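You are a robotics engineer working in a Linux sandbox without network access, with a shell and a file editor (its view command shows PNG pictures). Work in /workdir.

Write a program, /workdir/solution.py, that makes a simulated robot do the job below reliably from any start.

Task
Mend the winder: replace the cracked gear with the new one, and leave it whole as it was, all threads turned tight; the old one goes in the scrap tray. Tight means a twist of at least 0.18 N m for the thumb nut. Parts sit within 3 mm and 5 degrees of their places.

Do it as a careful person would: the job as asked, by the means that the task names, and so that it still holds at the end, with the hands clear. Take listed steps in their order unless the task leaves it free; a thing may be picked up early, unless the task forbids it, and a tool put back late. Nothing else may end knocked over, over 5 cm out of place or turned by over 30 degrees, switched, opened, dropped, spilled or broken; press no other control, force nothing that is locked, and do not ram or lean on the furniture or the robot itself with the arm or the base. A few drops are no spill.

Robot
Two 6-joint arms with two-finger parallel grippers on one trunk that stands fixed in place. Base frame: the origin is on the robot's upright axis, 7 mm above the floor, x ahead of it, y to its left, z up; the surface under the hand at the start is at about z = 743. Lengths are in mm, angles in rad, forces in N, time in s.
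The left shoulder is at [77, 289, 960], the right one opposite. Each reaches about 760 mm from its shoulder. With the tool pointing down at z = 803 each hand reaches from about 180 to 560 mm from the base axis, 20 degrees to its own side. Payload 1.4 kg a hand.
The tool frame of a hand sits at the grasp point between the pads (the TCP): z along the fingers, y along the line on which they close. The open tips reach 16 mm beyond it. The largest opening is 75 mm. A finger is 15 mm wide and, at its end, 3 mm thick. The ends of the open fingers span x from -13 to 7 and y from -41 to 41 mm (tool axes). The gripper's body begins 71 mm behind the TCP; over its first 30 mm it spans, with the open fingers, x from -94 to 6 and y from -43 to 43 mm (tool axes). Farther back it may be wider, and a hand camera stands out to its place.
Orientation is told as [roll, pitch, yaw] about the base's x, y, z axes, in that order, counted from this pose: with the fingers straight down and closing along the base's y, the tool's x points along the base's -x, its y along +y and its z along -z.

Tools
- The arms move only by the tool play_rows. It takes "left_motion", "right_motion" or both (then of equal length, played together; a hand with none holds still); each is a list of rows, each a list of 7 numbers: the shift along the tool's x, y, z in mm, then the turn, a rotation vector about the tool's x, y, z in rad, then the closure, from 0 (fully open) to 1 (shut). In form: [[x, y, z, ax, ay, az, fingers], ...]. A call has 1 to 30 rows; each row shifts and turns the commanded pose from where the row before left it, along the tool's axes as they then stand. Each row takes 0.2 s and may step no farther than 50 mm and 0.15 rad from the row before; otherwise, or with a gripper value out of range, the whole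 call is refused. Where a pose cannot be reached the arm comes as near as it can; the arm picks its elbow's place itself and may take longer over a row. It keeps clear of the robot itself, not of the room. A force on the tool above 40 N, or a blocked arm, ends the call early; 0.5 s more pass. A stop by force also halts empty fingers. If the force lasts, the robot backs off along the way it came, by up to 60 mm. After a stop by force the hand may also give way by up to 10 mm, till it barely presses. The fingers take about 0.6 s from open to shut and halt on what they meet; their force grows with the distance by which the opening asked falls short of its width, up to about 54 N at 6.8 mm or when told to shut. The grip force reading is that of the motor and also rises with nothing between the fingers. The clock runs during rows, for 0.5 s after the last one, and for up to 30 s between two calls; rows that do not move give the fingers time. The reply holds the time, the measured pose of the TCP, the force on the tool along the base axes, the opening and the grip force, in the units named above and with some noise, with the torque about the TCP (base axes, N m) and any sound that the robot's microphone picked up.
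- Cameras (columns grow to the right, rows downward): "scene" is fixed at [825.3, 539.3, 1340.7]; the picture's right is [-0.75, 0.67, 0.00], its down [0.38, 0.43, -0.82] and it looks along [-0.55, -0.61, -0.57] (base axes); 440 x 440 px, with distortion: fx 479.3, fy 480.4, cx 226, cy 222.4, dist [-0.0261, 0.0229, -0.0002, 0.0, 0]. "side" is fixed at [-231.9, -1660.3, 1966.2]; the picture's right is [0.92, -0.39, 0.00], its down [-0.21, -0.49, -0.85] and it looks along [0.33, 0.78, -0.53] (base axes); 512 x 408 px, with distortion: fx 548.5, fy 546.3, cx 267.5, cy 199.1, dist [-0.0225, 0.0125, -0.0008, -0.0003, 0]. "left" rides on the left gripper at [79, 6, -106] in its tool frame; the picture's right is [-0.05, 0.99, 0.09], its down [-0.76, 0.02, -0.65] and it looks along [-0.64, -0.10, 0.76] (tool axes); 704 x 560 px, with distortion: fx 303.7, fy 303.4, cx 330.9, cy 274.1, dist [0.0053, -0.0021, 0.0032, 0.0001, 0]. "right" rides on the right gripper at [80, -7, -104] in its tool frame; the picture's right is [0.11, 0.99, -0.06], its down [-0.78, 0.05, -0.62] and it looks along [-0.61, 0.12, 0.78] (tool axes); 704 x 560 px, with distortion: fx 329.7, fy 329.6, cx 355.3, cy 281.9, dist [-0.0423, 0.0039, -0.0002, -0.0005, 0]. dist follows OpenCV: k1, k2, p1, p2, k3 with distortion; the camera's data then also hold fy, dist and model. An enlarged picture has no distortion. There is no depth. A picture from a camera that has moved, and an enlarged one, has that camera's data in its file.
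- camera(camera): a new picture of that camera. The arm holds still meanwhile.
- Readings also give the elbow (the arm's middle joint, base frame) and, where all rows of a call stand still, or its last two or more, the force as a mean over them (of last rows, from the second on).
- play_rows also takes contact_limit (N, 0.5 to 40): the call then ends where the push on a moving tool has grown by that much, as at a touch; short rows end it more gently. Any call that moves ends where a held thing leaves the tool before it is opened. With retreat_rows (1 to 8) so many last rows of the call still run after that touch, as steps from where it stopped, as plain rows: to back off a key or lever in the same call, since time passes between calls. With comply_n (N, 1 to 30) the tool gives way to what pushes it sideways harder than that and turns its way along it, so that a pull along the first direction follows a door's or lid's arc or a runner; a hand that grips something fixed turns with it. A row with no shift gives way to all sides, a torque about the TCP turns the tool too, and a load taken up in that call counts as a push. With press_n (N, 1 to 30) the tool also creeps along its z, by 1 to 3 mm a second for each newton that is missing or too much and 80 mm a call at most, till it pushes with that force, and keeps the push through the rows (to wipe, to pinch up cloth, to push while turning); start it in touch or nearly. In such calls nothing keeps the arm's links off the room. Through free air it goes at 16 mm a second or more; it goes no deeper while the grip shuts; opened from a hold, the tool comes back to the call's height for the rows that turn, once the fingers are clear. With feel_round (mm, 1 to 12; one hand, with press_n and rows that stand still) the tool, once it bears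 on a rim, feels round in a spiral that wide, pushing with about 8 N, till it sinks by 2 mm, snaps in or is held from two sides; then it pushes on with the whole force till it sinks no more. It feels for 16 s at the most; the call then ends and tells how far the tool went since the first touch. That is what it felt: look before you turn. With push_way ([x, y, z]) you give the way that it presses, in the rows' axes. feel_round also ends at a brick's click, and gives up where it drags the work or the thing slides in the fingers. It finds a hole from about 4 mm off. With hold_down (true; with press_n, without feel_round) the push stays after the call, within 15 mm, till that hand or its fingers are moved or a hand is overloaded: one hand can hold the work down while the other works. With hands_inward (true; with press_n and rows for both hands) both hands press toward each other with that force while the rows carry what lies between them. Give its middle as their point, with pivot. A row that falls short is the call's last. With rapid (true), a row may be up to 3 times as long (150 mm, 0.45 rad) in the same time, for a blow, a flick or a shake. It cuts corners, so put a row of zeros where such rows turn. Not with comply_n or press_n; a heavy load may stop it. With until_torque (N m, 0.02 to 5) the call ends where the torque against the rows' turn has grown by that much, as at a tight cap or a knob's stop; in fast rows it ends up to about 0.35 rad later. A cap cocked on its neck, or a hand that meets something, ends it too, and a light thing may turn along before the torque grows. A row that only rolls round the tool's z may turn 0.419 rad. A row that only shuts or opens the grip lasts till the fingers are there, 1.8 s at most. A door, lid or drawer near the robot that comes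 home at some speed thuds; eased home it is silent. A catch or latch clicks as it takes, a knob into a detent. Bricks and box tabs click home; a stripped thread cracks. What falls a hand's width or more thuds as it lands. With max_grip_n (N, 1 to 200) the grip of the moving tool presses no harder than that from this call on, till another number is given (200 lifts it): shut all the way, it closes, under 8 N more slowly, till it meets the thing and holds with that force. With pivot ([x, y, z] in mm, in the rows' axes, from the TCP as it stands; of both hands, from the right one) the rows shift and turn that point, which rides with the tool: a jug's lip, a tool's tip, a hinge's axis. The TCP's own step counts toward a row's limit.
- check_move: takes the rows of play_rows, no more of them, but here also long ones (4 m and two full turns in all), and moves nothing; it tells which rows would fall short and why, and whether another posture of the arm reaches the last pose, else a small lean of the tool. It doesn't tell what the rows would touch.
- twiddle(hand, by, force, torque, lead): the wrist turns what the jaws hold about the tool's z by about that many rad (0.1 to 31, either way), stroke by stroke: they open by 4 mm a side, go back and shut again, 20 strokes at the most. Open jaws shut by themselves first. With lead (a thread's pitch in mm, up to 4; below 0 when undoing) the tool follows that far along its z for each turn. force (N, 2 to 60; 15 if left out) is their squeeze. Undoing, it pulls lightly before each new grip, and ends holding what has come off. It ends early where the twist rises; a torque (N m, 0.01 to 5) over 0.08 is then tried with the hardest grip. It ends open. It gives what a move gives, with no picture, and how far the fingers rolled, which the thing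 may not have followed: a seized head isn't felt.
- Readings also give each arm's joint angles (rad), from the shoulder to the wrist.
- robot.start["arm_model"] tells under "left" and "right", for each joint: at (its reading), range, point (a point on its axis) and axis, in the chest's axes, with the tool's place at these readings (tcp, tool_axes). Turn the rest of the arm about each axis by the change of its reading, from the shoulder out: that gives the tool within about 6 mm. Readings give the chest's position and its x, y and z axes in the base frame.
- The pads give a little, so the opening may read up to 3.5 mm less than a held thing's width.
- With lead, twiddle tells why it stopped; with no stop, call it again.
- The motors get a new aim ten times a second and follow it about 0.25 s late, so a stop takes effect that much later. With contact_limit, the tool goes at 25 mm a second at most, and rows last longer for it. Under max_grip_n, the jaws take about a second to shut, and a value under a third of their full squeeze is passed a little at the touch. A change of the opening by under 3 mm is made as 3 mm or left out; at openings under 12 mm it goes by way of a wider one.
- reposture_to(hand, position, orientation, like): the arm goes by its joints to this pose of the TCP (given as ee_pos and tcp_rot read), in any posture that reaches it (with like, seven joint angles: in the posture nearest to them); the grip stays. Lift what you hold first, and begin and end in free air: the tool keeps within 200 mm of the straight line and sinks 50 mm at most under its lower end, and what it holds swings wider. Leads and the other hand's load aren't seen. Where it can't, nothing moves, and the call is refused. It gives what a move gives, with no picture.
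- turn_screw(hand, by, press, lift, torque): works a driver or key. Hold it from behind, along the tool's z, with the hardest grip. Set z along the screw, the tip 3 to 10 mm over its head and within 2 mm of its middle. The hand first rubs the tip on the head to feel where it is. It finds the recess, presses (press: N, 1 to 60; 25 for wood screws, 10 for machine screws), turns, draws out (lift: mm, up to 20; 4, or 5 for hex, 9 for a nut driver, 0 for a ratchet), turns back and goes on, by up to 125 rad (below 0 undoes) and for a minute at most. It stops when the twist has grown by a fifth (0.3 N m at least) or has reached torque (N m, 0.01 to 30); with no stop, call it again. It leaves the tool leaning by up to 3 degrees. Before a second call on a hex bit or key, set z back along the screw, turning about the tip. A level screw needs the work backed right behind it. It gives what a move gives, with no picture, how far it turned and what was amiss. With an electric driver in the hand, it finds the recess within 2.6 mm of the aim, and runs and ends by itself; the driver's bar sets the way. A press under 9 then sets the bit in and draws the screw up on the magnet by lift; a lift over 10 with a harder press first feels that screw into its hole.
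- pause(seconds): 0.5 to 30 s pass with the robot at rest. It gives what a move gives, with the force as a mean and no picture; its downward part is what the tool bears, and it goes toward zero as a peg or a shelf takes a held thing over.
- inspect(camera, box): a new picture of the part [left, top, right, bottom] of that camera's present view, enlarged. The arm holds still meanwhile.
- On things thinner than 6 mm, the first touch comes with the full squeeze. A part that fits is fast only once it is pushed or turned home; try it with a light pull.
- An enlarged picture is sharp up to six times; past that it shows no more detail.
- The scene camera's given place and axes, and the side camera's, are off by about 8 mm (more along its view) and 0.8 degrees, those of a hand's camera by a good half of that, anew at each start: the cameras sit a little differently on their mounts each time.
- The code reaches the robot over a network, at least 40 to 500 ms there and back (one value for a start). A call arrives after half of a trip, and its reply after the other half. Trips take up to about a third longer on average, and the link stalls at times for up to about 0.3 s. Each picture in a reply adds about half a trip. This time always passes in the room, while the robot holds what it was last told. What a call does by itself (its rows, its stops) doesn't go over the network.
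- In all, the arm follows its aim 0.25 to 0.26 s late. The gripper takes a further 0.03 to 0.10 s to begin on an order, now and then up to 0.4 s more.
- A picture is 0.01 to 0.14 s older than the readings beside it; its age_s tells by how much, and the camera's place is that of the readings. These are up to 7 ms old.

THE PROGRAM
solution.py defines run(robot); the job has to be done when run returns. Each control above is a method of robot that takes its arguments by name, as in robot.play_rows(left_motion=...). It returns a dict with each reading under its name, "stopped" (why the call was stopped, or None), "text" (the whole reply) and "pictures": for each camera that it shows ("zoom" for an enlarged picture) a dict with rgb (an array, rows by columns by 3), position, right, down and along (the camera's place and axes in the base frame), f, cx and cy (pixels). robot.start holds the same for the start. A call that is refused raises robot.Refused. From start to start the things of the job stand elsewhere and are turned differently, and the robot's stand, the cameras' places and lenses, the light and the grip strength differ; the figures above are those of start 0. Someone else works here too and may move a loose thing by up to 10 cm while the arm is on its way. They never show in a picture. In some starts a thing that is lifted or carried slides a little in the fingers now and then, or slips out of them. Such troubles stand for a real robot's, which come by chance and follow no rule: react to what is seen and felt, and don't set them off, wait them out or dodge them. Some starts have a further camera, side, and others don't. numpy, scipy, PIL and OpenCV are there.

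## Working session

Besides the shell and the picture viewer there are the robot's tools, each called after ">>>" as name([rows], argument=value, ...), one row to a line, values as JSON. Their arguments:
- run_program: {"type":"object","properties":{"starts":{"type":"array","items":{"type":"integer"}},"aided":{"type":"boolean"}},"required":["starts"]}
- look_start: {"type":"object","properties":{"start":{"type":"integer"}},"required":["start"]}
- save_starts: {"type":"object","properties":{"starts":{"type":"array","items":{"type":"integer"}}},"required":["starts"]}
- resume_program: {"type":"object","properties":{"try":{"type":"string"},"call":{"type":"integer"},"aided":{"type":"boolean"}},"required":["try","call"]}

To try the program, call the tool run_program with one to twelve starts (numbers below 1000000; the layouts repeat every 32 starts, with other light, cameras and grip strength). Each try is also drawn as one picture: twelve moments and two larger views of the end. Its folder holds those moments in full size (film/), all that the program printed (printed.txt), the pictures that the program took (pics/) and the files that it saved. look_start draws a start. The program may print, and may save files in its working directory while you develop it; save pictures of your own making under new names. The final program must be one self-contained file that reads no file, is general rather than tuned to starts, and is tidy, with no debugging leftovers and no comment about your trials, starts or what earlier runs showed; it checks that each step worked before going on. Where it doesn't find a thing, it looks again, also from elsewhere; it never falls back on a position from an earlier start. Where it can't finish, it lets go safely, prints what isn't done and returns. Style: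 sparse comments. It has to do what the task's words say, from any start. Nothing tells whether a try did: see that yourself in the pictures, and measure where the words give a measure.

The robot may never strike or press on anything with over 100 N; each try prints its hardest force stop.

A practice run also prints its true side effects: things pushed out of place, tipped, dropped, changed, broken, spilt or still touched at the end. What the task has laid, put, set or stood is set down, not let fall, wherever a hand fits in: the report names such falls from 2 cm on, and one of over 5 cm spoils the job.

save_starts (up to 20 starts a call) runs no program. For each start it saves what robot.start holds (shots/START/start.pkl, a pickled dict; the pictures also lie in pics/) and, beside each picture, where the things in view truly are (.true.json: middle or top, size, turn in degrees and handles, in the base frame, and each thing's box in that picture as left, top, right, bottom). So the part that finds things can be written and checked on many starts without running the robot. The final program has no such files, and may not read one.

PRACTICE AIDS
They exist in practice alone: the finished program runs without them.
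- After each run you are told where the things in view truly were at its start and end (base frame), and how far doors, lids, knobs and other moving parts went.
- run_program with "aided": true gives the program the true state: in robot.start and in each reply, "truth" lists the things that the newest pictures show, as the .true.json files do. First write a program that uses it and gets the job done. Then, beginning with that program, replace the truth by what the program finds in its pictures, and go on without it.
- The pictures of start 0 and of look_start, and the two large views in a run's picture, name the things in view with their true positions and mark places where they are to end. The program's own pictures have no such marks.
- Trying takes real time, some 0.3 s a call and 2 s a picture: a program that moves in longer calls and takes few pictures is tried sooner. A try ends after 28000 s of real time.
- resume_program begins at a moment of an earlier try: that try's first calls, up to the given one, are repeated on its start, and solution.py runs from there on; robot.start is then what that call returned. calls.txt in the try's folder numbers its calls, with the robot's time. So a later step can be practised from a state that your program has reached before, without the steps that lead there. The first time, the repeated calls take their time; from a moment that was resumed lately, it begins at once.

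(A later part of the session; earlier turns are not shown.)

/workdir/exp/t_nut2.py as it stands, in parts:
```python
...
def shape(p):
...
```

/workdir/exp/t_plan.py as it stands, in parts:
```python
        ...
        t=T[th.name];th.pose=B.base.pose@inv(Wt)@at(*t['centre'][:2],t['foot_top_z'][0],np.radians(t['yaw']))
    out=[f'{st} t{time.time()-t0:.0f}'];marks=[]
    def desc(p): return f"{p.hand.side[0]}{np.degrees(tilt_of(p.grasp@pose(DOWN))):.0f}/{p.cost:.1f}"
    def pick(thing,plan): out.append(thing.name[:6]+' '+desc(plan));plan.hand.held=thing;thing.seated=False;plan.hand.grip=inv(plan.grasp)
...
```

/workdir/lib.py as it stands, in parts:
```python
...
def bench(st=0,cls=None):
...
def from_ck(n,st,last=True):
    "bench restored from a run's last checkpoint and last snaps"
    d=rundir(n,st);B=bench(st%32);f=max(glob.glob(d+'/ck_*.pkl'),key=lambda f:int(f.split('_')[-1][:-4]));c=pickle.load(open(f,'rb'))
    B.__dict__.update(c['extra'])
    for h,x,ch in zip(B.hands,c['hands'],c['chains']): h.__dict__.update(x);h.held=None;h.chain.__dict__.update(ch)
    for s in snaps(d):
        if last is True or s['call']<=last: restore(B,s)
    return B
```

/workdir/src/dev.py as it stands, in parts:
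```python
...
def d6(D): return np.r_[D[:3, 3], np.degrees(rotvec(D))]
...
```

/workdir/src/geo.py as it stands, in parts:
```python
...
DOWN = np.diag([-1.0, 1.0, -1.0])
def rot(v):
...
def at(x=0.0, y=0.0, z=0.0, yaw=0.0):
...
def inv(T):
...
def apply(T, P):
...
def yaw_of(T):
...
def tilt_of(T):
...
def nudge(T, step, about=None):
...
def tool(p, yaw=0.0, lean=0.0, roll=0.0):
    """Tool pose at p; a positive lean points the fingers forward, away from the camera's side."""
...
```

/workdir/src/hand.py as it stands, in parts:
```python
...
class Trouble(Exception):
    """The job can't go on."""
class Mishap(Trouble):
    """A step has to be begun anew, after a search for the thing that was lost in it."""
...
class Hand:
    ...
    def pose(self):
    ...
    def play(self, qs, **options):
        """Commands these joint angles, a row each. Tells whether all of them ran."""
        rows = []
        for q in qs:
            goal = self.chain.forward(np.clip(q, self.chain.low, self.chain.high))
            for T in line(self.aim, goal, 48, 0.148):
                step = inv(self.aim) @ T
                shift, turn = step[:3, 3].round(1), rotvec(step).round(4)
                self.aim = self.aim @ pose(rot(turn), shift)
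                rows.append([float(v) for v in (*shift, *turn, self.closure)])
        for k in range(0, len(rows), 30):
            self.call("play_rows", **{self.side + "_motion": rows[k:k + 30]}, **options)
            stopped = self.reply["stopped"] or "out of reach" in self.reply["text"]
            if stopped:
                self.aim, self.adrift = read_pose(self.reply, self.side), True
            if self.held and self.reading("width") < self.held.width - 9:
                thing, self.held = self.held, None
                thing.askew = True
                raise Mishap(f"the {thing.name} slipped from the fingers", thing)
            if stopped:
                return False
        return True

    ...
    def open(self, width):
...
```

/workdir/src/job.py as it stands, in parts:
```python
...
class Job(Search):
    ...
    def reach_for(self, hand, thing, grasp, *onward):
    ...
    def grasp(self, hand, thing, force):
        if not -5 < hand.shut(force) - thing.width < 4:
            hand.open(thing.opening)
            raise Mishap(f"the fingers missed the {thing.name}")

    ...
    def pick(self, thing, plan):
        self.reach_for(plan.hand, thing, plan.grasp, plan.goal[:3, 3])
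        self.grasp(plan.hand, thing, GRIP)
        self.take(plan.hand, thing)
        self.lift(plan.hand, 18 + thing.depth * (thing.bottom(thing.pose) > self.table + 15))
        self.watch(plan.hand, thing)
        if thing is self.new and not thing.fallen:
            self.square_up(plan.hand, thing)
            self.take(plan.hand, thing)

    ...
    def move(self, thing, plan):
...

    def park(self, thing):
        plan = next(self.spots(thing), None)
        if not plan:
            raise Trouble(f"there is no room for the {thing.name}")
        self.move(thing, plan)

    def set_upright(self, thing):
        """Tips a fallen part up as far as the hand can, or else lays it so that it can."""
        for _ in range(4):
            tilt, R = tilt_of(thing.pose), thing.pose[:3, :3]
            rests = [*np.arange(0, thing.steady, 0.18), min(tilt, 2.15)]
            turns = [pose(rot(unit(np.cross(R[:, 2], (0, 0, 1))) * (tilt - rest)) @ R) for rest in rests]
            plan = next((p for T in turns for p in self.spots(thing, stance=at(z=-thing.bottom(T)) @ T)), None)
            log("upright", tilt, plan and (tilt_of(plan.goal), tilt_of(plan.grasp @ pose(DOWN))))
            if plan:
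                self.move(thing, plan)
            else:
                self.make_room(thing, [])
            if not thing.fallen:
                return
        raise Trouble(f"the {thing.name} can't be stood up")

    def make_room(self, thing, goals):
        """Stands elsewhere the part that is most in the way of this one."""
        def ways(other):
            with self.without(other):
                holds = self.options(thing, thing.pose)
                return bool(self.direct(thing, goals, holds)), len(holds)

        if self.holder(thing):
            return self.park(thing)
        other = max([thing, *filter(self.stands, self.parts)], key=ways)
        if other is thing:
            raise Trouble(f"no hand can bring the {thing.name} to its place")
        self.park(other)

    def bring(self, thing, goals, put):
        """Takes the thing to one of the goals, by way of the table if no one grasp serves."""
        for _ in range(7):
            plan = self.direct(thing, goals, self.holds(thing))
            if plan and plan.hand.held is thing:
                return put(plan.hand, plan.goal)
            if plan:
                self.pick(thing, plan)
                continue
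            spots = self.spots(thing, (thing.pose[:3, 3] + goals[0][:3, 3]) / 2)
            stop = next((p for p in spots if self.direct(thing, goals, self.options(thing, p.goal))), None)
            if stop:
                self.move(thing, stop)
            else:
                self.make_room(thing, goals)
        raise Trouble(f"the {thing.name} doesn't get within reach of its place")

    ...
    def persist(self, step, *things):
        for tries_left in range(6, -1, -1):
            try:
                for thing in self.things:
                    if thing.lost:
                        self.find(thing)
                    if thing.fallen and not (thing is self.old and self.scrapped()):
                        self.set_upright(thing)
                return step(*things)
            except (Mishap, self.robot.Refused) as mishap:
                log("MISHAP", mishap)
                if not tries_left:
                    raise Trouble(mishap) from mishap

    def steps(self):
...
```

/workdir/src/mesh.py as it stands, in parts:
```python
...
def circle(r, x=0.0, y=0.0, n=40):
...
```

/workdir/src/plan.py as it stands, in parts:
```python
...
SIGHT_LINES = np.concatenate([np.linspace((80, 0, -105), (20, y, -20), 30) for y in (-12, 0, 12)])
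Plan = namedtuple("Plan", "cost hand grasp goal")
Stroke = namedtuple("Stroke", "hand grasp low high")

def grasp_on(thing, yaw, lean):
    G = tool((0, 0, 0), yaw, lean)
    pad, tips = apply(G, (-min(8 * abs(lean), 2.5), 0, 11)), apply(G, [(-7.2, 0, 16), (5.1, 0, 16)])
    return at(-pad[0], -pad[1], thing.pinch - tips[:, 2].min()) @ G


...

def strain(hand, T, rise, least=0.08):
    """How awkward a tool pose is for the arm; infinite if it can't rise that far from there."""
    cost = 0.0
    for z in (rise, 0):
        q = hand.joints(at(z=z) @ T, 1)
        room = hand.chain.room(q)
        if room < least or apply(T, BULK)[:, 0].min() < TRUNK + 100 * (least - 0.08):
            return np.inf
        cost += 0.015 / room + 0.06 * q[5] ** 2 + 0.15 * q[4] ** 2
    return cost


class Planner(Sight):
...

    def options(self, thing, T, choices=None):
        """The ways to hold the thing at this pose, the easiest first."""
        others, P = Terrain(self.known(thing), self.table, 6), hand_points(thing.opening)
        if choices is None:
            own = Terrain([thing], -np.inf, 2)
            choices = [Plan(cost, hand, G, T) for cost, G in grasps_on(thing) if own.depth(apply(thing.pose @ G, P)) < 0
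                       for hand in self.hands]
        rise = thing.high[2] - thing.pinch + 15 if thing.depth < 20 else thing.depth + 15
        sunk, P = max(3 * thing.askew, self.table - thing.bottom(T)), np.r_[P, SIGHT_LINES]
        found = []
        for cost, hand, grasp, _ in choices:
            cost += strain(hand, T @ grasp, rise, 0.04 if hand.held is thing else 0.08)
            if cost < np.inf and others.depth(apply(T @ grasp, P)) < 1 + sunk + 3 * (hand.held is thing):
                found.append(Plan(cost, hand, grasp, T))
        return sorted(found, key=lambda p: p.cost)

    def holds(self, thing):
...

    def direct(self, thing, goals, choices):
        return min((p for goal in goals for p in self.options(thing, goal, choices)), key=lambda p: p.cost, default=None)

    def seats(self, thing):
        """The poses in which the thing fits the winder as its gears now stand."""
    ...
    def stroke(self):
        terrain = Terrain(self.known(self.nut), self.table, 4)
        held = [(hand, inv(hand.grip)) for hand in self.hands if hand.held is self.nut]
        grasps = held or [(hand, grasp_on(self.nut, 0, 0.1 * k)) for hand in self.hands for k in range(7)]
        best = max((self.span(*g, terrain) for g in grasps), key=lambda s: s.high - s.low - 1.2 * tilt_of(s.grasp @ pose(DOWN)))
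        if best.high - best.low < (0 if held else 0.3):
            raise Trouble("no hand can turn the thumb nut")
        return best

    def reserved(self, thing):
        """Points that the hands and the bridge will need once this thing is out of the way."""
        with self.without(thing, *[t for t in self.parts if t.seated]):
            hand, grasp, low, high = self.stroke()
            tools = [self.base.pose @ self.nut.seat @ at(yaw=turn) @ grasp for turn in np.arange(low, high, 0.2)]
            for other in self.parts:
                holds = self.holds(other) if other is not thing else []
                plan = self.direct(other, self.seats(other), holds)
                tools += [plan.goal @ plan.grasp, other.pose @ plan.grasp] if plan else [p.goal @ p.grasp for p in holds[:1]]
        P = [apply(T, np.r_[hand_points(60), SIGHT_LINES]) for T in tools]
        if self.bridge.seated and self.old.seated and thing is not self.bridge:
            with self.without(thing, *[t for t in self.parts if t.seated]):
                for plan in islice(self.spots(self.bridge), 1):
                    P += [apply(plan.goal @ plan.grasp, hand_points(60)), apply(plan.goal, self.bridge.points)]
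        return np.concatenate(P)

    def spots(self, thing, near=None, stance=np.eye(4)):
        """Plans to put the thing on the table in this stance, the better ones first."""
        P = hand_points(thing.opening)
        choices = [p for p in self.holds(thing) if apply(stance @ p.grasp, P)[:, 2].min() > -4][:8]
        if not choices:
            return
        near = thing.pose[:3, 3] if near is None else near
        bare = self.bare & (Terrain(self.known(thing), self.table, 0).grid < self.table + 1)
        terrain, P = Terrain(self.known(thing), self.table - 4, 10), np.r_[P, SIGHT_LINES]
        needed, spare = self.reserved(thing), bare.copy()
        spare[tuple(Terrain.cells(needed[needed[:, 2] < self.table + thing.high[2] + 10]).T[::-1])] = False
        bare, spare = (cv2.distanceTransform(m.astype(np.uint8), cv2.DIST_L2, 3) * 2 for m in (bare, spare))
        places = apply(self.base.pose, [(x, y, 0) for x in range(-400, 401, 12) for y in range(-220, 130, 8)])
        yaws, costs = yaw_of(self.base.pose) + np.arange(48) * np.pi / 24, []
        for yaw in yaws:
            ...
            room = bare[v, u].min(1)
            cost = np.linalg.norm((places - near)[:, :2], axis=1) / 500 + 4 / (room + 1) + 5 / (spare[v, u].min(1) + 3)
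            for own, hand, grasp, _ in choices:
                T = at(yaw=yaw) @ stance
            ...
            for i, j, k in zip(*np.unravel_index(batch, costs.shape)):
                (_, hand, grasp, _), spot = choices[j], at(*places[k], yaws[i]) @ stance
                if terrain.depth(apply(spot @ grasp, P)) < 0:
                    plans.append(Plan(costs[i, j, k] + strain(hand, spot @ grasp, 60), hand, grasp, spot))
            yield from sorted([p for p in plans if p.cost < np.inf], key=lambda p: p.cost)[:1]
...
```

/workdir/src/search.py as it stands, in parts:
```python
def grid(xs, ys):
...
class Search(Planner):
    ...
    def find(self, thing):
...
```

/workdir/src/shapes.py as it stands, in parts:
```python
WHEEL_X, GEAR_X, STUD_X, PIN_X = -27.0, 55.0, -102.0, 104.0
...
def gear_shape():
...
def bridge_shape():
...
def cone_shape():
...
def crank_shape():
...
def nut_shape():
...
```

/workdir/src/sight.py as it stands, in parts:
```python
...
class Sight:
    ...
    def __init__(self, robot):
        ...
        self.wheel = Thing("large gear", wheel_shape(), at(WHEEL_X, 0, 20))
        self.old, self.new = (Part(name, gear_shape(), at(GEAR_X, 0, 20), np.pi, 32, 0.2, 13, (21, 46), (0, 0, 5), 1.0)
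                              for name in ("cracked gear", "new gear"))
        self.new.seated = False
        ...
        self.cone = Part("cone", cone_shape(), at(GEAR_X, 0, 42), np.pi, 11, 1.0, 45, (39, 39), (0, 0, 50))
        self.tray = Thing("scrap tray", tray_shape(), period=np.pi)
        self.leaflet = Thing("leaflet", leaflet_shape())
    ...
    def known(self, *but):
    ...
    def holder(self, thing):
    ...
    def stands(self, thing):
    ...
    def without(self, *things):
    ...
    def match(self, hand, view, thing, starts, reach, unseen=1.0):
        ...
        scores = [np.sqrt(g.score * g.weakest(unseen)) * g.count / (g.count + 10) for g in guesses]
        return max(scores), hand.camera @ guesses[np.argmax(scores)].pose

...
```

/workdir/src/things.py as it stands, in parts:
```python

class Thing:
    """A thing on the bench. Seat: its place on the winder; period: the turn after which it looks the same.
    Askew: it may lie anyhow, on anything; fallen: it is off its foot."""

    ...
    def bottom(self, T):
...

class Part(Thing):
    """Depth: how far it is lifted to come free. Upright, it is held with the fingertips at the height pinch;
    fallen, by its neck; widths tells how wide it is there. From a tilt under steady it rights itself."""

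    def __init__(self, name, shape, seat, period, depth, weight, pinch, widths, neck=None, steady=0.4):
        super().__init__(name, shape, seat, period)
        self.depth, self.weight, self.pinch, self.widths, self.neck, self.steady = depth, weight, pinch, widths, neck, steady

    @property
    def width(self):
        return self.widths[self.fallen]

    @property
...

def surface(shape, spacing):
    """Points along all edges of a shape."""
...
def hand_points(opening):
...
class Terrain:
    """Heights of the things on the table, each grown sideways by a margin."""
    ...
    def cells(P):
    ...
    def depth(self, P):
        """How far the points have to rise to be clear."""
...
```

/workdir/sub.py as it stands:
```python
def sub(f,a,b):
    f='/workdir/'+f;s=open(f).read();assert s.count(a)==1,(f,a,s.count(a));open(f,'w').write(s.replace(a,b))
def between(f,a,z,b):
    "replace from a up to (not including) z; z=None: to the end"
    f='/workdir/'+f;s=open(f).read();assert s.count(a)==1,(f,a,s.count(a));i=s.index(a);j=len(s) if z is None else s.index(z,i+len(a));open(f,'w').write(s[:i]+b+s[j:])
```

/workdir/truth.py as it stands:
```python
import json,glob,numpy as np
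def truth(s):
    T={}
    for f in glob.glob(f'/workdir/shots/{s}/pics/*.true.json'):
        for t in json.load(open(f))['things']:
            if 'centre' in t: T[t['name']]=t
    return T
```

```bash
cd /workdir && cat > exp/mc.py <<'E'
# offline Monte Carlo of the planner: mixed layouts, things moved at random.  mc.py x first last [chance]
from lib import *
SCENES=[]
for d in sorted(glob.glob('/workdir/runs/02[13]_*')+glob.glob('/workdir/runs/019_*')):
    F=sorted(glob.glob(d+'/ck_*.pkl'),key=lambda f:int(f.split('_')[-1][:-4]))
    if F and int(d.split('start')[-1])%32 not in [s for s,_ in SCENES]: SCENES.append((int(d.split('start')[-1])%32,F[0]))
def warp(m,D):
    M=np.c_[D[:2,:2],(D[:2,:2]@(0,-900)+D[:2,3]+(0,900))/2]
    return cv2.warpAffine(m.astype(np.uint8),M,m.shape[::-1],flags=cv2.INTER_NEAREST,borderMode=cv2.BORDER_REPLICATE)>0
def scene(seed):
    rng=np.random.default_rng(seed)
    while True:
        st,f=SCENES[seed%len(SCENES)];c=pickle.load(open(f,'rb'));B=bench(st)
        if c['things']['new gear'][0] is None or c['things']['scrap tray'][0] is None: seed+=1;continue
        W=c['things']['winder'][0];D=nudge(np.eye(4),np.r_[rng.normal(0,(25,45)),0,0,0,rng.normal(0,0.12)],W[:3,3])
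        for t in B.things:
            T=c['things'][t.name][0];t.pose=None if T is None else D@T
        B.top,B.bare=warp(c['extra']['top'],D),warp(c['extra']['bare'],D)
        if not 355<B.base.pose[0,3]<520 or B.top[450,90]: continue
        far=[np.linalg.norm((t.pose[:3,3]-h.chain.foot)[:2]) for t,h in zip((B.tray,B.new),B.hands)]
        if max(far)<610 and min(B.tray.pose[0,3],B.new.pose[0,3])>230: return B,rng,st
def shove(B,thing,rng):
    ter=Terrain(B.known(thing),B.table,6)
    for _ in range(100):
        a=rng.uniform(0,7);T=at(*rng.uniform(50,100)*np.array([np.cos(a),np.sin(a)]))@thing.pose
        P=apply(T,thing.points);u,v=Terrain.cells(P).T
        if ter.grid[v,u].max()<B.table+1 and B.top[v,u].all(): thing.pose=T;return True
def simulate(seed,chance):
    B,rng,st=scene(seed);t0=time.time();out=[f'{seed} s{st}'];left=[3]
    def desc(p): return f"{p.hand.side[0]}{np.degrees(tilt_of(p.grasp@pose(DOWN))):.0f}"
    def pick(thing,plan):
        if left[0] and B.stands(thing) and rng.random()<chance and shove(B,thing,rng):
            left[0]-=1;out.append('MOVE '+thing.name[:5]);raise Mishap('moved')
        out.append(thing.name[:5]+' '+desc(plan));plan.hand.held=thing;thing.seated=False;plan.hand.grip=inv(plan.grasp)
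        if hasattr(plan,'jaws'):
            thing.jaws=plan.jaws
            if plan.jaws!=thing.handles[0].jaws: out[-1]+=f'*{plan.jaws}'
    def put(hand,goal,seated=False):
        t=hand.held
        if tilt_of(goal)>.1: out.append('TILT');goal=at(*goal[:2,3],B.table,yaw_of(goal))
        t.pose=goal;t.seated=seated;hand.held=None
    def unscrew():
        B.ready_nut() if hasattr(B,'ready_nut') else None
        h,g,lo,hi=B.stroke();out.append(f'stroke {h.side[0]} {hi-lo:.1f}');h.held=B.nut;h.grip=inv(at(yaw=hi)@g);B.nut.seated=False
    def screw_on():
        B.bring(B.nut,B.seats(B.nut),B.start_nut);h,g,lo,hi=B.stroke();out.append(f'stroke {h.side[0]} {hi-lo:.1f}')
    B.pick=pick;B.set_down=B.scrap=put;B.fit=B.start_nut=lambda h,g:put(h,g,True);B.unscrew=unscrew;B.screw_on=screw_on
    B.robot.Refused=ZeroDivisionError
    try:
        for name,*step in B.steps()[1:-2]: B.persist(*step)
    except Trouble as e: out.append('!!!'+str(e));picture(B,f'/tmp/mc{seed}.png')
    print(' | '.join(out),f't{time.time()-t0:.0f}',flush=True)
    return B
def picture(B,f):
    im=np.dstack([B.bare*120+B.top*60]*3).astype(np.uint8)
    for k,t in enumerate(B.known()):
        u,v=Terrain.cells(apply(t.pose,t.points)).T;im[v,u]=[(0,0,255),(0,255,0),(255,0,0),(0,255,255),(255,0,255),(255,255,0)][k%6]
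    for h in B.hands: cv2.circle(im,tuple(int(x) for x in Terrain.cells(h.chain.foot)),5,(255,255,255),-1)
    im=np.ascontiguousarray(im.transpose(1,0,2)[380:20:-1,700:150:-1]);cv2.putText(im,f[5:-4],(5,20),0,.7,(0,255,255),2);cv2.imwrite(f,im)
if len(sys.argv)>3:
    for seed in range(int(sys.argv[2]),int(sys.argv[3])): simulate(seed,float(sys.argv[4]))
E
export OMP_NUM_THREADS=1 OPENBLAS_NUM_THREADS=1; (timeout 560 ./py exp/mc.py x 0 16 0.5 > /tmp/mc0.txt 2>&1 & timeout 560 ./py exp/mc.py x 24 40 0.5 > /tmp/mc1.txt 2>&1; wait); cat /tmp/mc0.txt /tmp/mc1.txt | cut -c1-400 | head -40
```

```text
0 s1 | cone r17 | crank r17 | stroke r 3.2 | bridg r17 | crack r17 | new g r17 | bridg r17 | MOVE thumb | thumb r17 | stroke r 3.2 | crank r17 | MOVE cone | cone r17 t14
1 s10 | cone r17 | crank r17 | stroke l 3.2 | bridg r9 | crack r17 | new g r26 | MOVE bridg | bridg r26 | MOVE thumb | MOVE thumb | thumb l34 | stroke l 3.2 | crank r17 | cone r17 t14
2 s11 | cone r17 | crank l17 | stroke l 3.2 | bridg r17 | crack l17 | MOVE new g | MOVE new g | new g r17 | bridg r17 | thumb l17 | stroke l 3.2 | MOVE crank | crank l17 | cone r17 t15
3 s13 | cone r17 | crank r17 | stroke l 3.2 | bridg r9 | crack r17 | MOVE new g | new g r26 | bridg r9 | MOVE thumb | MOVE thumb | thumb l17 | stroke l 3.2 | crank r17 | cone r17 t15
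4 s13 | cone r17 | crank l17 | stroke l 3.2 | bridg r9 | crack r17 | new g r17 | bridg r9 | MOVE thumb | !!!no hand can bring the thumb nut to its place t15
5 s15 | cone r17 | crank r17 | stroke r 3.2 | bridg r9 | crack l34 | MOVE new g | MOVE new g | MOVE new g | new g r17 | bridg r9 | thumb r17 | stroke r 3.2 | crank r17 | cone r17 t17
6 s2 | cone r17 | crank l17 | stroke l 3.2 | bridg r26 | crack l17 | MOVE new g | new g r26 | MOVE bridg | MOVE bridg | bridg r26 | thumb l17 | stroke l 3.2 | crank l17 | cone r17 t15
7 s4 | cone r17 | crank r17 | stroke l 3.2 | bridg r17 | crack r17 | MOVE new g | !!!no hand can bring the new gear to its place t15
8 s5 | cone r17 | crank l26 | stroke r 2.8 | bridg r17 | crack l26 | new g r17 | bridg r17 | MOVE thumb | MOVE thumb | MOVE thumb | thumb l17 | stroke r 2.8 | crank l26 | cone r17 t15
9 s6 | cone r26 | crank r26 | stroke l 3.2 | !!!there is no room for the bridge t11
10 s8 | cone r17 | crank l17 | stroke l 3.2 | bridg r17 | crack l17 | MOVE new g | new g r9 | bridg r17 | MOVE thumb | thumb l17 | stroke l 3.2 | MOVE crank | crank l17 | cone r17 t14
11 s9 | cone r17 | crank l17 | stroke l 3.2 | bridg r26 | crack l17 | MOVE new g | new g r17 | MOVE bridg | bridg r26 | MOVE thumb | thumb l17 | stroke l 3.2 | crank l17 | cone r17 t14
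12 s3 | cone r26 | crank l17 | stroke l 3.2 | bridg l26 | crack l34 | MOVE new g | new g r26 | bridg l26 | MOVE thumb | MOVE thumb | thumb l17 | stroke l 3.2 | crank l17 | cone r26 t12
13 s0 | cone r17 | crank r17 | stroke r 3.2 | bridg r17 | crack r34 | MOVE new g | MOVE new g | !!!no hand can bring the new gear to its place t14
14 s7 | cone r17 | crank r17 | stroke r 3.2 | bridg r17 | crack r17 | new g r26 | bridg r17 | thumb r17 | stroke r 3.2 | crank r17 | cone r17 t13
15 s14 | cone r17 | crank l17 | stroke l 3.2 | bridg r17 | crack l26 | MOVE new g | MOVE new g | new g r17 | MOVE bridg | bridg r9 | thumb l26 | stroke l 3.2 | crank l17 | cone r17 t14
24 s5 | cone r17 | crank l26 | stroke l 2.0 | bridg r26 | crack l26 | new g r17 | bridg r17 | thumb l26 | stroke l 2.0 | crank l26 | MOVE cone | cone r17 t11
25 s6 | cone r34 | crank l17 | stroke l 3.2 | bridg l34 | crack l26 | MOVE new g | new g r43 | bridg l34 | MOVE thumb | MOVE thumb | thumb r43 | stroke l 3.2 | crank l17 | cone r34 t11
26 s8 | cone r17 | crank r9 | stroke r 3.2 | bridg r17 | crack r34 | new g r17 | bridg r17 | thumb r17 | stroke r 3.2 | crank r9 | MOVE cone | cone r17 t15
27 s9 | cone r26 | crank l17 | stroke l 3.2 | bridg r26 | crack l17 | MOVE new g | MOVE new g | MOVE new g | new g r17 | bridg r26 | thumb l17 | stroke l 3.2 | crank l17 | cone r26 t14
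28 s3 | cone r26 | crank r26 | stroke l 3.2 | bridg l26 | crack l34 | MOVE new g | new g r34 | bridg l26 | thumb l17 | stroke l 3.2 | crank r26 | MOVE cone | cone r34 t13
29 s0 | cone r17 | crank l17 | stroke l 3.2 | bridg r9 | crack l17 | MOVE new g | MOVE new g | MOVE new g | new g r17 | bridg r9 | thumb l17 | stroke l 3.2 | crank l17 | cone r26 t16
30 s7 | cone r26 | crank r17 | stroke l 3.2 | bridg r17 | crack r34 | new g r34 | bridg r17 | thumb l17 | stroke l 3.2 | MOVE crank | !!!no hand can bring the crank to its place t14
31 s14 | cone r17 | crank l17 | stroke l 3.2 | bridg r17 | crack l26 | MOVE new g | MOVE new g | MOVE new g | new g r17 | bridg r9 | thumb l17 | stroke l 3.2 | crank l17 | cone r17 t15
32 s1 | cone r17 | crank r17 | stroke r 3.2 | bridg r17 | crack r17 | MOVE new g | !!!no hand can bring the new gear to its place t14
33 s10 | cone r17 | crank r17 | stroke l 3.2 | bridg r9 | crack r17 | MOVE new g | new g r17 | bridg r9 | MOVE thumb | thumb l17 | stroke l 3.2 | MOVE crank | !!!no hand can bring the crank to its place t16
34 s11 | cone r17 | crank r17 | stroke l 3.2 | bridg l17 | crack l26 | new g r26 | MOVE bridg | bridg l17 | MOVE thumb | MOVE thumb | thumb l17 | stroke l 3.2 | crank r17 | cone r17 t14
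35 s13 | cone r17 | crank l17 | stroke l 3.2 | bridg r9 | crack r17 | MOVE new g | new g r26 | bridg r9 | MOVE thumb | thumb r17 | stroke l 3.2 | crank l17 | MOVE cone | cone r34 t14
36 s13 | cone r17 | crank l17 | stroke l 3.2 | bridg r9 | crack r17 | new g r17 | bridg r9 | MOVE thumb | thumb l17 | stroke l 3.2 | crank l17 | cone r17 t15
37 s15 | cone r17 | crank r26 | stroke r 3.2 | bridg r9 | crack l34 | new g r17 | MOVE bridg | MOVE bridg | !!!no hand can bring the bridge to its place t14
38 s2 | cone r17 | crank l17 | stroke l 3.2 | bridg r17 | crack l26 | MOVE new g | new g r17 | bridg r17 | MOVE thumb | thumb l17 | stroke l 3.2 | crank l17 | cone r17 t14
39 s4 | cone r17 | crank r26 | stroke l 3.2 | bridg r17 | crack l26 | MOVE new g | new g r43 | bridg r9 | MOVE thumb | !!!no hand can bring the thumb nut to its place t13
```

```bash
cd /workdir && ./py mont.py /tmp/m.png 3 550 /tmp/mc4.png /tmp/mc7.png /tmp/mc9.png /tmp/mc13.png /tmp/mc30.png /tmp/mc32.png /tmp/mc33.png /tmp/mc37.png /tmp/mc39.png
```

```text
(no output)
```

View /tmp/m.png

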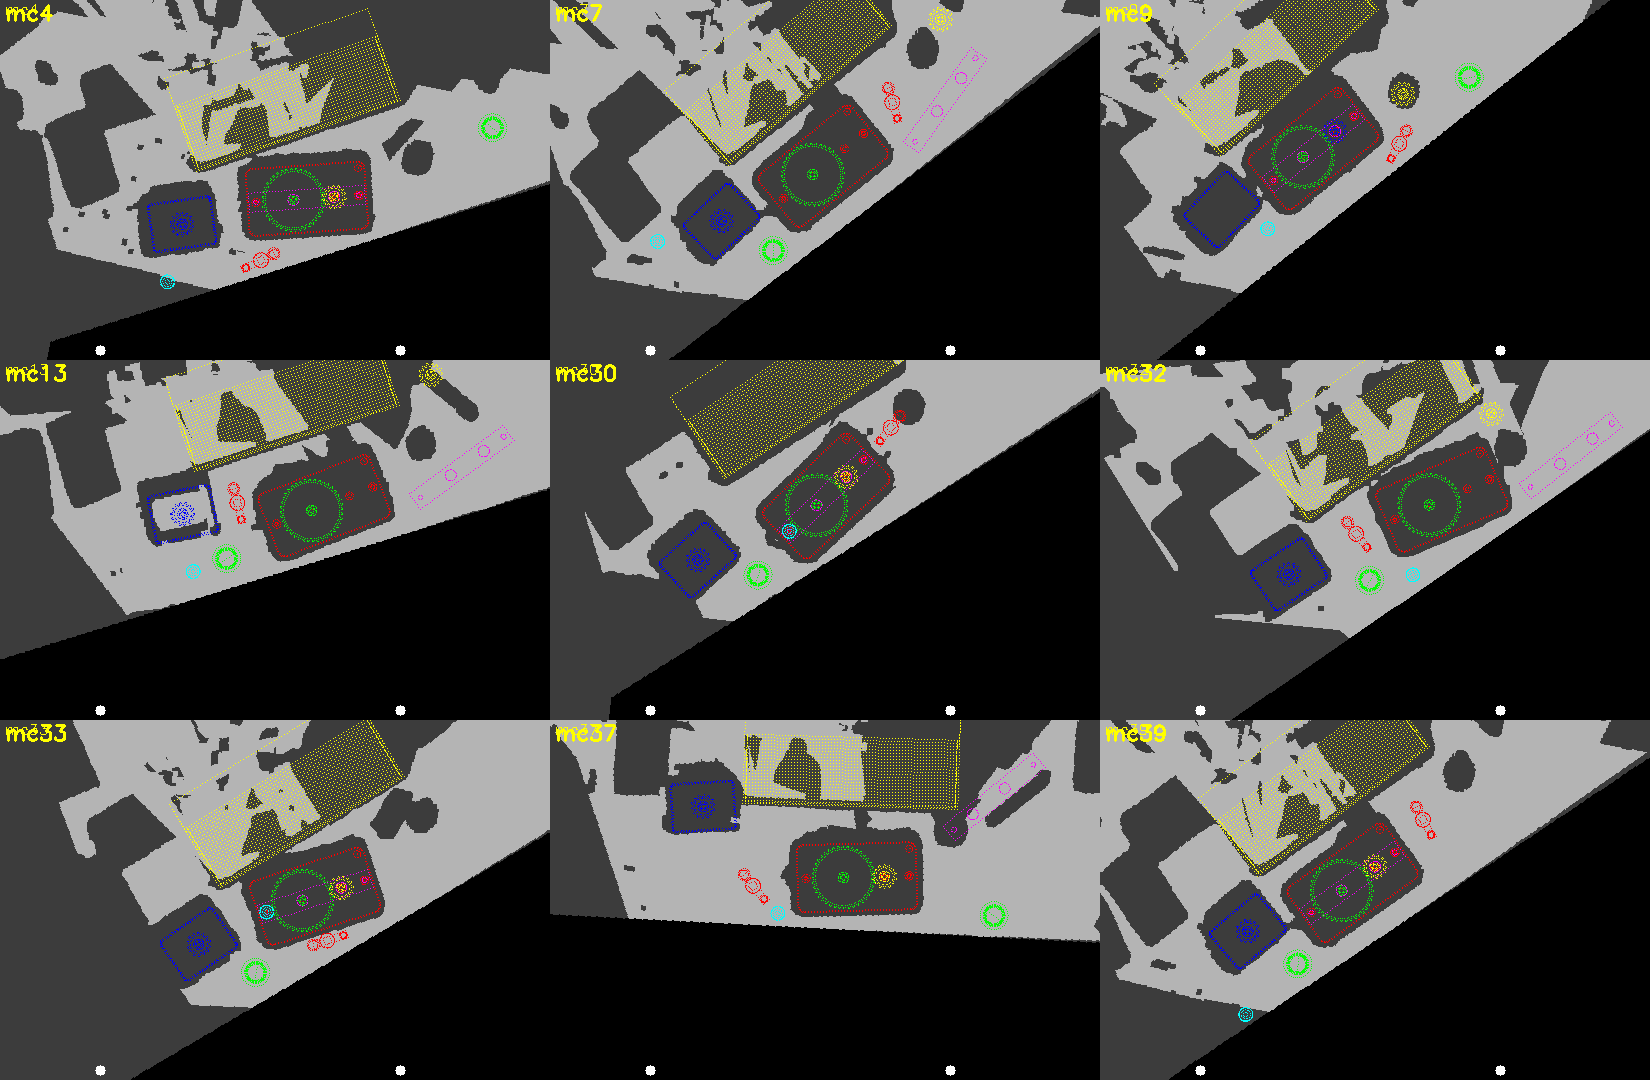

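```bash
cd /workdir && cat > /tmp/a.py <<'E'
import sys;sys.argv=sys.argv[:1]
exec(open('/workdir/exp/mc.py').read())
B,rng,st=scene(9)
with B.without(B.cone,B.crank,B.nut):
    H=B.holds(B.bridge);print([(p.hand.side,round(p.cost,2),p.grasp[0,3].round(),round(tilt_of(p.grasp@pose(DOWN)),2)) for p in H])
    for p in B.spots(B.bridge): print(p.hand.side,round(p.cost,2),d6(inv(B.base.pose)@p.goal))
for p in B.spots(B.cone): print(p.hand.side,round(p.cost,2),d6(inv(B.base.pose)@p.goal))
E
./py /tmp/a.py | head -50; cat src/kin.py
```

```text
[('left', np.float64(0.06), np.float64(-6.0), np.float64(0.3)), ('left', np.float64(0.09), np.float64(-3.0), np.float64(0.15)), ('left', np.float64(0.13), np.float64(-7.0), np.float64(0.45)), ('left', np.float64(0.26), np.float64(0.0), np.float64(0.0)), ('left', np.float64(0.31), np.float64(-8.0), np.float64(0.6)), ('left', np.float64(1.56), np.float64(-36.0), np.float64(0.3)), ('left', np.float64(1.57), np.float64(24.0), np.float64(0.3)), ('left', np.float64(1.58), np.float64(-33.0), np.float64(0.15)), ('left', np.float64(1.62), np.float64(27.0), np.float64(0.15)), ('left', np.float64(1.64), np.float64(23.0), np.float64(0.45)), ('left', np.float64(1.64), np.float64(-37.0), np.float64(0.45)), ('left', np.float64(1.71), np.float64(-30.0), np.float64(0.0)), ('left', np.float64(1.8), np.float64(22.0), np.float64(0.6)), ('left', np.float64(1.81), np.float64(-38.0), np.float64(0.6)), ('left', np.float64(2.04), np.float64(-30.0), np.float64(0.15)), ('left', np.float64(2.09), np.float64(-39.0), np.float64(0.75)), ('left', np.float64(3.06), np.float64(-66.0), np.float64(0.3)), ('left', np.float64(3.08), np.float64(-63.0), np.float64(0.15)), ('left', np.float64(3.09), np.float64(54.0), np.float64(0.3)), ('left', np.float64(3.14), np.float64(53.0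), np.float64(0.45)), ('left', np.float64(3.14), np.float64(-67.0), np.float64(0.45)), ('left', np.float64(3.2), np.float64(-60.0), np.float64(0.0)), ('left', np.float64(3.3), np.float64(52.0), np.float64(0.6)), ('left', np.float64(3.32), np.float64(-68.0), np.float64(0.6)), ('left', np.float64(3.43), np.float64(-60.0), np.float64(0.15)), ('left', np.float64(3.56), np.float64(51.0), np.float64(0.75)), ('left', np.float64(3.6), np.float64(-69.0), np.float64(0.75))]
left 1.42 [-136. -108.    0.    0.    0.    0.]
left 1.63 [-148. -108.    0.    0.    0.    0.]
left 1.84 [ 152. -108.    0.    0.    0.    0.]
left 2.17 [188.  -92.    0.    0.    0.    7.5]
right 1.2 [332. -84.   0.   0.   0. -30.]
right 1.24 [332.  -84.    0.    0.    0.  -22.5]
right 1.24 [320. -84.   0.   0.   0. -30.]
right 1.26 [320. -92.   0.   0.   0. -30.]
right 1.27 [320.  -92.    0.    0.    0.  -37.5]
right 1.31 [332.  -92.    0.    0.    0.  -37.5]
right 1.36 [320.  -92.    0.    0.    0.  -52.5]
right 1.39 [ 320. -100.    0.    0.    0.  -30.]
right 1.43 [308.  -92.    0.    0.    0.  -37.5]
right 1.58 [308. -76.   0.   0.   0. -15.]
right 1.67 [ 320. -100.    0.    0.    0.    0.]
left 1.67 [-340.    76.     0.     0.     0.    37.5]
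left 1.72 [-256.  124.    0.    0.    0.   15.]
right 1.77 [ 296. -108.    0.    0.    0.  -30.]
right 1.87 [ 332.  -108.     0.     0.     0.   -37.5]
left 2.36 [-256.  124.    0.    0.    0.  150.]
left 2.06 [-340.    84.     0.     0.     0.    97.5]
left 2.58 [-160.  -92.    0.    0.    0.  -30.]
left 2.9 [-148. -100.    0.    0.    0.  -60.]


class Chain:
    """One arm: swing, three bends in an upright plane, wrist roll and spin."""

    def __init__(self, start, side):
        m = start["arm_model"][side]
        used = [i for i, a in enumerate(m["axis"]) if np.any(a)]
        chest = pose(np.array(start["chest axes"]).T, start["chest position"])
        points = apply(chest, np.array(m["point"])[used])
        axes = unit(np.array(m["axis"])[used] @ chest[:3, :3].T)
        self.foot = np.r_[points[0, :2], points[1, 2]]
        swing = np.arctan2(-axes[1, 0], axes[1, 1])
        plane = inv(at(*self.foot, swing))
        points, axes = apply(plane, points), axes @ plane[:3, :3].T
        tcp = plane @ chest @ pose(rot(rotvec(np.array(m["tool_axes"]).T)), m["tcp"])
        along = np.linalg.lstsq(np.c_[axes[4], -axes[5]], points[5] - points[4], rcond=None)[0]
        wrist = points[4] + along[0] * axes[4]
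        pitch, roll, spin = self.wrist_angles(tcp[:3, :3])
        self.shoulder = points[1, 0]
        self.upper, self.fore = np.linalg.norm(np.diff(points[1:4], axis=0), axis=1)
        self.drop = rot([0, -pitch, 0]) @ (wrist - points[3]) * [1, 0, 1]
        self.wrist = apply(inv(tcp), wrist)
        self.tip = pose(DOWN) @ pose(p=-self.wrist)
        signs = np.sign([axes[0, 2], *axes[1:4, 1], axes[4] @ rot([0, pitch, 0])[:, 0], -axes[5] @ tcp[:3, 2]])
        spans = np.array(m["range"])[used] - np.array(m["at"])[used, None]
        self.low, self.high = np.sort(self.solve(inv(plane) @ tcp)[:, None] + signs[:, None] * spans).T

    @staticmethod
    def wrist_angles(R):
        R = R @ DOWN
        return np.arctan2(R[0, 2], R[2, 2]), np.arcsin(np.clip(-R[1, 2], -1, 1)), np.arctan2(R[1, 0], R[1, 1])

    def frames(self, q):
        links = [at(*self.foot, q[0]), pose(rot([0, q[1], 0]), (self.shoulder, 0, 0)),
                 pose(rot([0, q[2], 0]), (self.upper, 0, 0)), pose(rot([0, q[3], 0]), (self.fore, 0, 0)),
                 pose(rot([q[4], 0, 0]), self.drop), at(yaw=q[5]), self.tip]
        return list(accumulate(links, np.matmul))

    def forward(self, q):
        return self.frames(q)[-1]

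    def jacobian(self, q):
        *joints, tip = self.frames(q)
        axes = np.array([T[:3, k] for T, k in zip(joints, (2, 1, 1, 1, 0, 2))])
        return np.c_[np.cross(axes, [tip[:3, 3] - T[:3, 3] for T in joints]), axes].T

    def solve(self, goal):
        """Joint angles for a tool pose; out of reach, the elbow comes out nearly straight."""
        w = apply(goal, self.wrist) - self.foot
        swing = np.arctan2(w[1], w[0])
        pitch, roll, spin = self.wrist_angles(rot([0, 0, -swing]) @ goal[:3, :3])
        x, _, z = np.array([np.hypot(w[0], w[1]) - self.shoulder, 0, w[2]]) - rot([0, pitch, 0]) @ self.drop
        bend = np.arccos(np.clip((x * x + z * z - self.upper ** 2 - self.fore ** 2) / (2 * self.upper * self.fore), -1, 0.965))
        lift = np.arctan2(-z, x) - np.arctan2(self.fore * np.sin(bend), self.upper + self.fore * np.cos(bend))
        return np.array([swing, lift, bend, pitch - lift - bend, roll, spin])

    def room(self, q):
        return min((q - self.low).min(), (self.high - q).min(), q[2] - 0.34)
```

```bash
cd /workdir && cp -r src old/src23 && cat > /tmp/e.py <<'E'
from sub import *
f='src/things.py'
between(f,'class Part(Thing):','def surface(','''class Part(Thing):
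    """Depth: how far it is lifted to come free. Upright, it is held with the fingertips at its first handle,
    or at another in a tight place; fallen, by its neck. From a tilt under steady it rights itself."""

    def __init__(self, name, shape, seat, period, depth, weight, handles, neck=None, steady=0.4):
        super().__init__(name, shape, seat, period)
        self.depth, self.weight, self.steady = depth, weight, steady
        self.handles, self.neck = [Handle(*h) for h in handles], neck and Handle(*neck)
        self.jaws = self.handles[0].jaws()


''')
sub(f,'''

class Thing:''','''

Jaws = namedtuple("Jaws", "width opening")


class Handle(namedtuple("Handle", "x y z width")):
    def jaws(self, spare=24):
        return Jaws(self.width, self.width + spare)


class Thing:''')
f='src/sight.py'
between(f,'        self.old, self.new = (Part(','        self.tray =','''        self.old, self.new = (Part(name, gear_shape(), at(GEAR_X, 0, 20), np.pi, 32, 0.2, [(0, 0, 13, 21)], (0, 0, 5, 46), 1.0)
                              for name in ("cracked gear", "new gear"))
        self.new.seated = False
        self.bridge = Part("bridge", bridge_shape(), at(0, 0, 33), 2 * np.pi, 20, 1.9,
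                           [(x, 0, 1, 38) for x in sorted(range(-90, 91, 30), key=abs)])
        self.nut = Part("thumb nut", nut_shape(), at(STUD_X, 0, 41), 0, 8.7, 0.15, [(0, 0, 5, 27)], (0, 0, 14, 27))
        self.crank = Part("crank", crank_shape(), at(WHEEL_X, 0, 42), 2 * np.pi, 11, 0.8,
                          [(0, 0, 2.5, 30), (0, -34, 21, 16)], (0, -34, 28, 16))
        self.cone = Part("cone", cone_shape(), at(GEAR_X, 0, 42), np.pi, 11, 1.0,
                         [(0, 0, 45, 39), (0, 0, 70, 37)], (0, 0, 50, 39))
''')
f='src/hand.py'
sub(f,'self.held.width - 9','self.held.jaws.width - 9')
f='src/plan.py'
sub(f,'"cost hand grasp goal"','"cost hand grasp jaws goal"')
between(f,'def grasp_on(','def strain(','''def grasp_on(handle, yaw, lean):
    G = tool((0, 0, 0), yaw, lean)
    pad, tips = apply(G, (-min(8 * abs(lean), 2.5), 0, 11)), apply(G, [(-7.2, 0, 16), (5.1, 0, 16)])
    return at(handle.x - pad[0], handle.y - pad[1], handle.z - tips[:, 2].min()) @ G


def grasps_on(thing, cramped):
    """All grasps, each with its cost and the jaws' widths. The awkward ones serve only to get out of a tight place."""
    if thing.fallen:
        x, y, _ = thing.pose[:3, 2]
        grasps = [inv(thing.pose) @ tool(apply(thing.pose, thing.neck[:3]), np.arctan2(y, x) + flip, lean) @ at(z=-10)
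                  for flip in (0, np.pi) for lean in np.arange(-4, 6) * 0.15]
        return [(tilt_of(G @ pose(DOWN)), G, thing.neck.jaws(12 if cramped else 24)) for G in grasps]
    yaws = np.arange(24) * np.pi / 12 if thing.neck else (0, np.pi)
    return [(k + 2 * (lean - 0.25) ** 2, grasp_on(handle, yaw, lean), handle.jaws(12 if cramped else 24))
            for k, handle in enumerate(thing.handles if cramped else thing.handles[:1])
            for yaw in yaws for lean in np.arange(-5 if cramped else -1, 6) * 0.15]


''')
between(f,'    def options(','    def direct(','''    def options(self, thing, T, choices=None, cramped=False):
        """The ways to hold the thing at this pose, the easiest first."""
        if choices is None:
            own = Terrain([thing], -np.inf, 2)
            choices = [Plan(cost, hand, G, jaws, T) for cost, G, jaws in grasps_on(thing, cramped)
                       if own.depth(apply(thing.pose @ G, hand_points(jaws.opening))) < 0 for hand in self.hands]
        held = bool(self.holder(thing))
        others = Terrain(self.known(thing), self.table, 2 if cramped else 6)
        rise = 20 if cramped else max(thing.high[2] - thing.handles[0].z, thing.depth) + 15
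        sunk = max(3 * thing.askew, self.table - thing.bottom(T)) + 3 * held
        found = []
        for cost, hand, grasp, jaws, _ in choices:
            cost += strain(hand, T @ grasp, rise, 0.04 if held or cramped else 0.08)
            if cost < np.inf and others.depth(apply(T @ grasp, room_for(jaws.opening))) < 1 + sunk:
                found.append(Plan(cost, hand, grasp, jaws, T))
        return sorted(found, key=lambda p: p.cost)

    def holds(self, thing, cramped=False):
        hand = self.holder(thing)
        return [Plan(0, hand, inv(hand.grip), thing.jaws, thing.pose)] if hand else self.options(thing, thing.pose, None, cramped)

''')
sub(f,'''def strain(''','''def room_for(opening):
    return np.r_[hand_points(opening), SIGHT_LINES]


def strain(''')
sub(f,'grasp_on(self.nut, 0, 0.1 * k)','grasp_on(self.nut.handles[0], 0, 0.1 * k)')
sub(f,'np.r_[hand_points(60), SIGHT_LINES]','room_for(60)')
sub(f,'''        P = hand_points(thing.opening)
        choices = [p for p in self.holds(thing) if apply(stance @ p.grasp, P)[:, 2].min() > -4][:8]
''','''        stance, holds = at(z=-thing.bottom(stance)) @ stance, self.holds(thing) or self.holds(thing, True)
        choices = [p for p in holds if apply(stance @ p.grasp, hand_points(p.jaws.opening))[:, 2].min() > -4][:8]
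''')
sub(f,'terrain, P = Terrain(self.known(thing), self.table - 4, 10), np.r_[P, SIGHT_LINES]','terrain = Terrain(self.known(thing), self.table - 4, 10)')
sub(f,'for own, hand, grasp, _ in choices:','for own, hand, grasp, *_ in choices:')
sub(f,'(_, hand, grasp, _), spot','(_, hand, grasp, jaws, _), spot')
sub(f,'apply(spot @ grasp, P)','apply(spot @ grasp, room_for(jaws.opening))')
sub(f,'hand, grasp, spot))','hand, grasp, jaws, spot))')
f='src/job.py'
s=open(f).read().replace('thing.opening','thing.jaws.opening').replace('thing.width','thing.jaws.width');open(f,'w').write(s)
sub(f,'''        self.reach_for(plan.hand, thing''','''        thing.jaws = plan.jaws
        self.reach_for(plan.hand, thing''')
between(f,'    def park(','    def set_upright(','''    def parking(self, thing):
        """A plan to stand the thing on the table; what is held already may be let go at a slight tilt."""
        tilts = [(0, 0), *circle(0.25, n=8)] if self.holder(thing) else [(0, 0)]
        return next((p for tilt in tilts for p in self.spots(thing, stance=pose(rot([*tilt, 0])))), None)

    def park(self, thing):
        for _ in range(3):
            plan = self.parking(thing)
            if plan:
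                return self.move(thing, plan)
            self.make_room(thing, [])
        raise Trouble(f"there is no room for the {thing.name}")

''')
sub(f,'stance=at(z=-thing.bottom(T)) @ T','stance=T')
between(f,'    def make_room(','    def bring(','''    def make_room(self, thing, goals):
        """Stands elsewhere the part that is most in the way of this one."""
        def ways(other):
            with self.without(other):
                holds = self.holds(thing)
                return bool(self.direct(thing, goals, holds)), bool(self.parking(thing)), len(holds)

        other = thing if self.holder(thing) else max([thing, *filter(self.stands, self.parts)], key=ways)
        plan = self.parking(other)
        if not plan:
            raise Trouble(f"there is no room to move the {thing.name}")
        self.move(other, plan)

''')
sub(f,'''                for thing in self.things:
                    if thing.lost:
                        self.find(thing)
                    if thing.fallen''','''                for thing in self.things:
                    if thing.lost:
                        self.find(thing)
                for thing in self.parts:
                    if thing.fallen''')
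f='src/sight.py'
sub(f,'''        return max(scores), hand.camera''','''        if thing.askew and thing is not hand.held:
            scores = [s * (thing.bottom(hand.camera @ g.pose) > self.table - 9) for s, g in zip(scores, guesses)]
        return max(scores), hand.camera''')
sub('exp/mc.py','thing.handles[0].jaws:','thing.handles[0].jaws():');sub('exp/mc.py','{plan.jaws}','{plan.jaws[0]}')
E
./py /tmp/e.py; grep -n "pinch\|\.widths" src/*.py; cat > /tmp/a.py <<'E'
import sys;A=sys.argv[1:];sys.argv=sys.argv[:1]
exec(open('/workdir/exp/mc.py').read())
for s in A: simulate(int(s),0.5)
E
cp /tmp/a.py exp/mc1.py; export OMP_NUM_THREADS=1 OPENBLAS_NUM_THREADS=1; (./py /tmp/a.py 4 7 9 13 30 & ./py /tmp/a.py 32 33 37 39; wait) 2>&1 | head -30
```

```text
32 s1 | cone r17 | crank r17 | stroke r 3.2 | bridg r17 | crack r17 | MOVE new g | new g r26*21 | MOVE new g | new g r17 | bridg r17 | MOVE thumb | thumb r26 | stroke r 3.2 | crank r17 | cone r17 t15
33 s10 | cone r17 | crank r17 | stroke l 3.2 | bridg r9 | crack r17 | MOVE new g | new g r17 | bridg r9 | MOVE thumb | thumb l17 | stroke l 3.2 | MOVE crank | crank r9*16 | crank r17 | cone r17 t17
37 s15 | cone r17 | crank r26 | stroke r 3.2 | bridg r9 | crack l34 | new g r17 | MOVE bridg | MOVE bridg | !!!there is no room to move the bridge t14
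4 s13 | cone r17 | crank l17 | stroke l 3.2 | bridg r9 | crack r17 | new g r17 | bridg r9 | MOVE thumb | MOVE thumb | MOVE crank | crank r17 | crank l17 | crank l17 | crank l17 | crank l17 | crank l17 | crank l17 | !!!the thumb nut doesn't get within reach of its place t58
39 s4 | cone r17 | crank r26 | stroke l 3.2 | bridg r17 | crack l26 | MOVE new g | new g r43 | bridg r9 | MOVE thumb | !!!there is no room to move the thumb nut t15
7 s4 | cone r17 | crank r17 | stroke l 3.2 | bridg r17 | crack r17 | MOVE new g | MOVE new g | MOVE new g | new g r26 | bridg r17 | thumb l9 | stroke l 3.2 | crank r17 | cone r17 t15
9 s6 | cone r26 | crank r26 | stroke l 3.2 | thumb l9 | bridg l17 | crack l17 | new g r26 | bridg l17 | thumb l17 | stroke l 3.2 | crank r26 | MOVE cone | cone r34 t25
13 s0 | cone r17 | crank r17 | stroke r 3.2 | bridg r17 | crack r34 | MOVE new g | MOVE new g | !!!there is no room to move the new gear t16
30 s7 | cone r26 | crank r17 | stroke l 3.2 | bridg r17 | crack r34 | new g r34 | bridg r17 | thumb l17 | stroke l 3.2 | MOVE crank | crank r26*16 | MOVE crank | crank r17 | cone r17 t15
```

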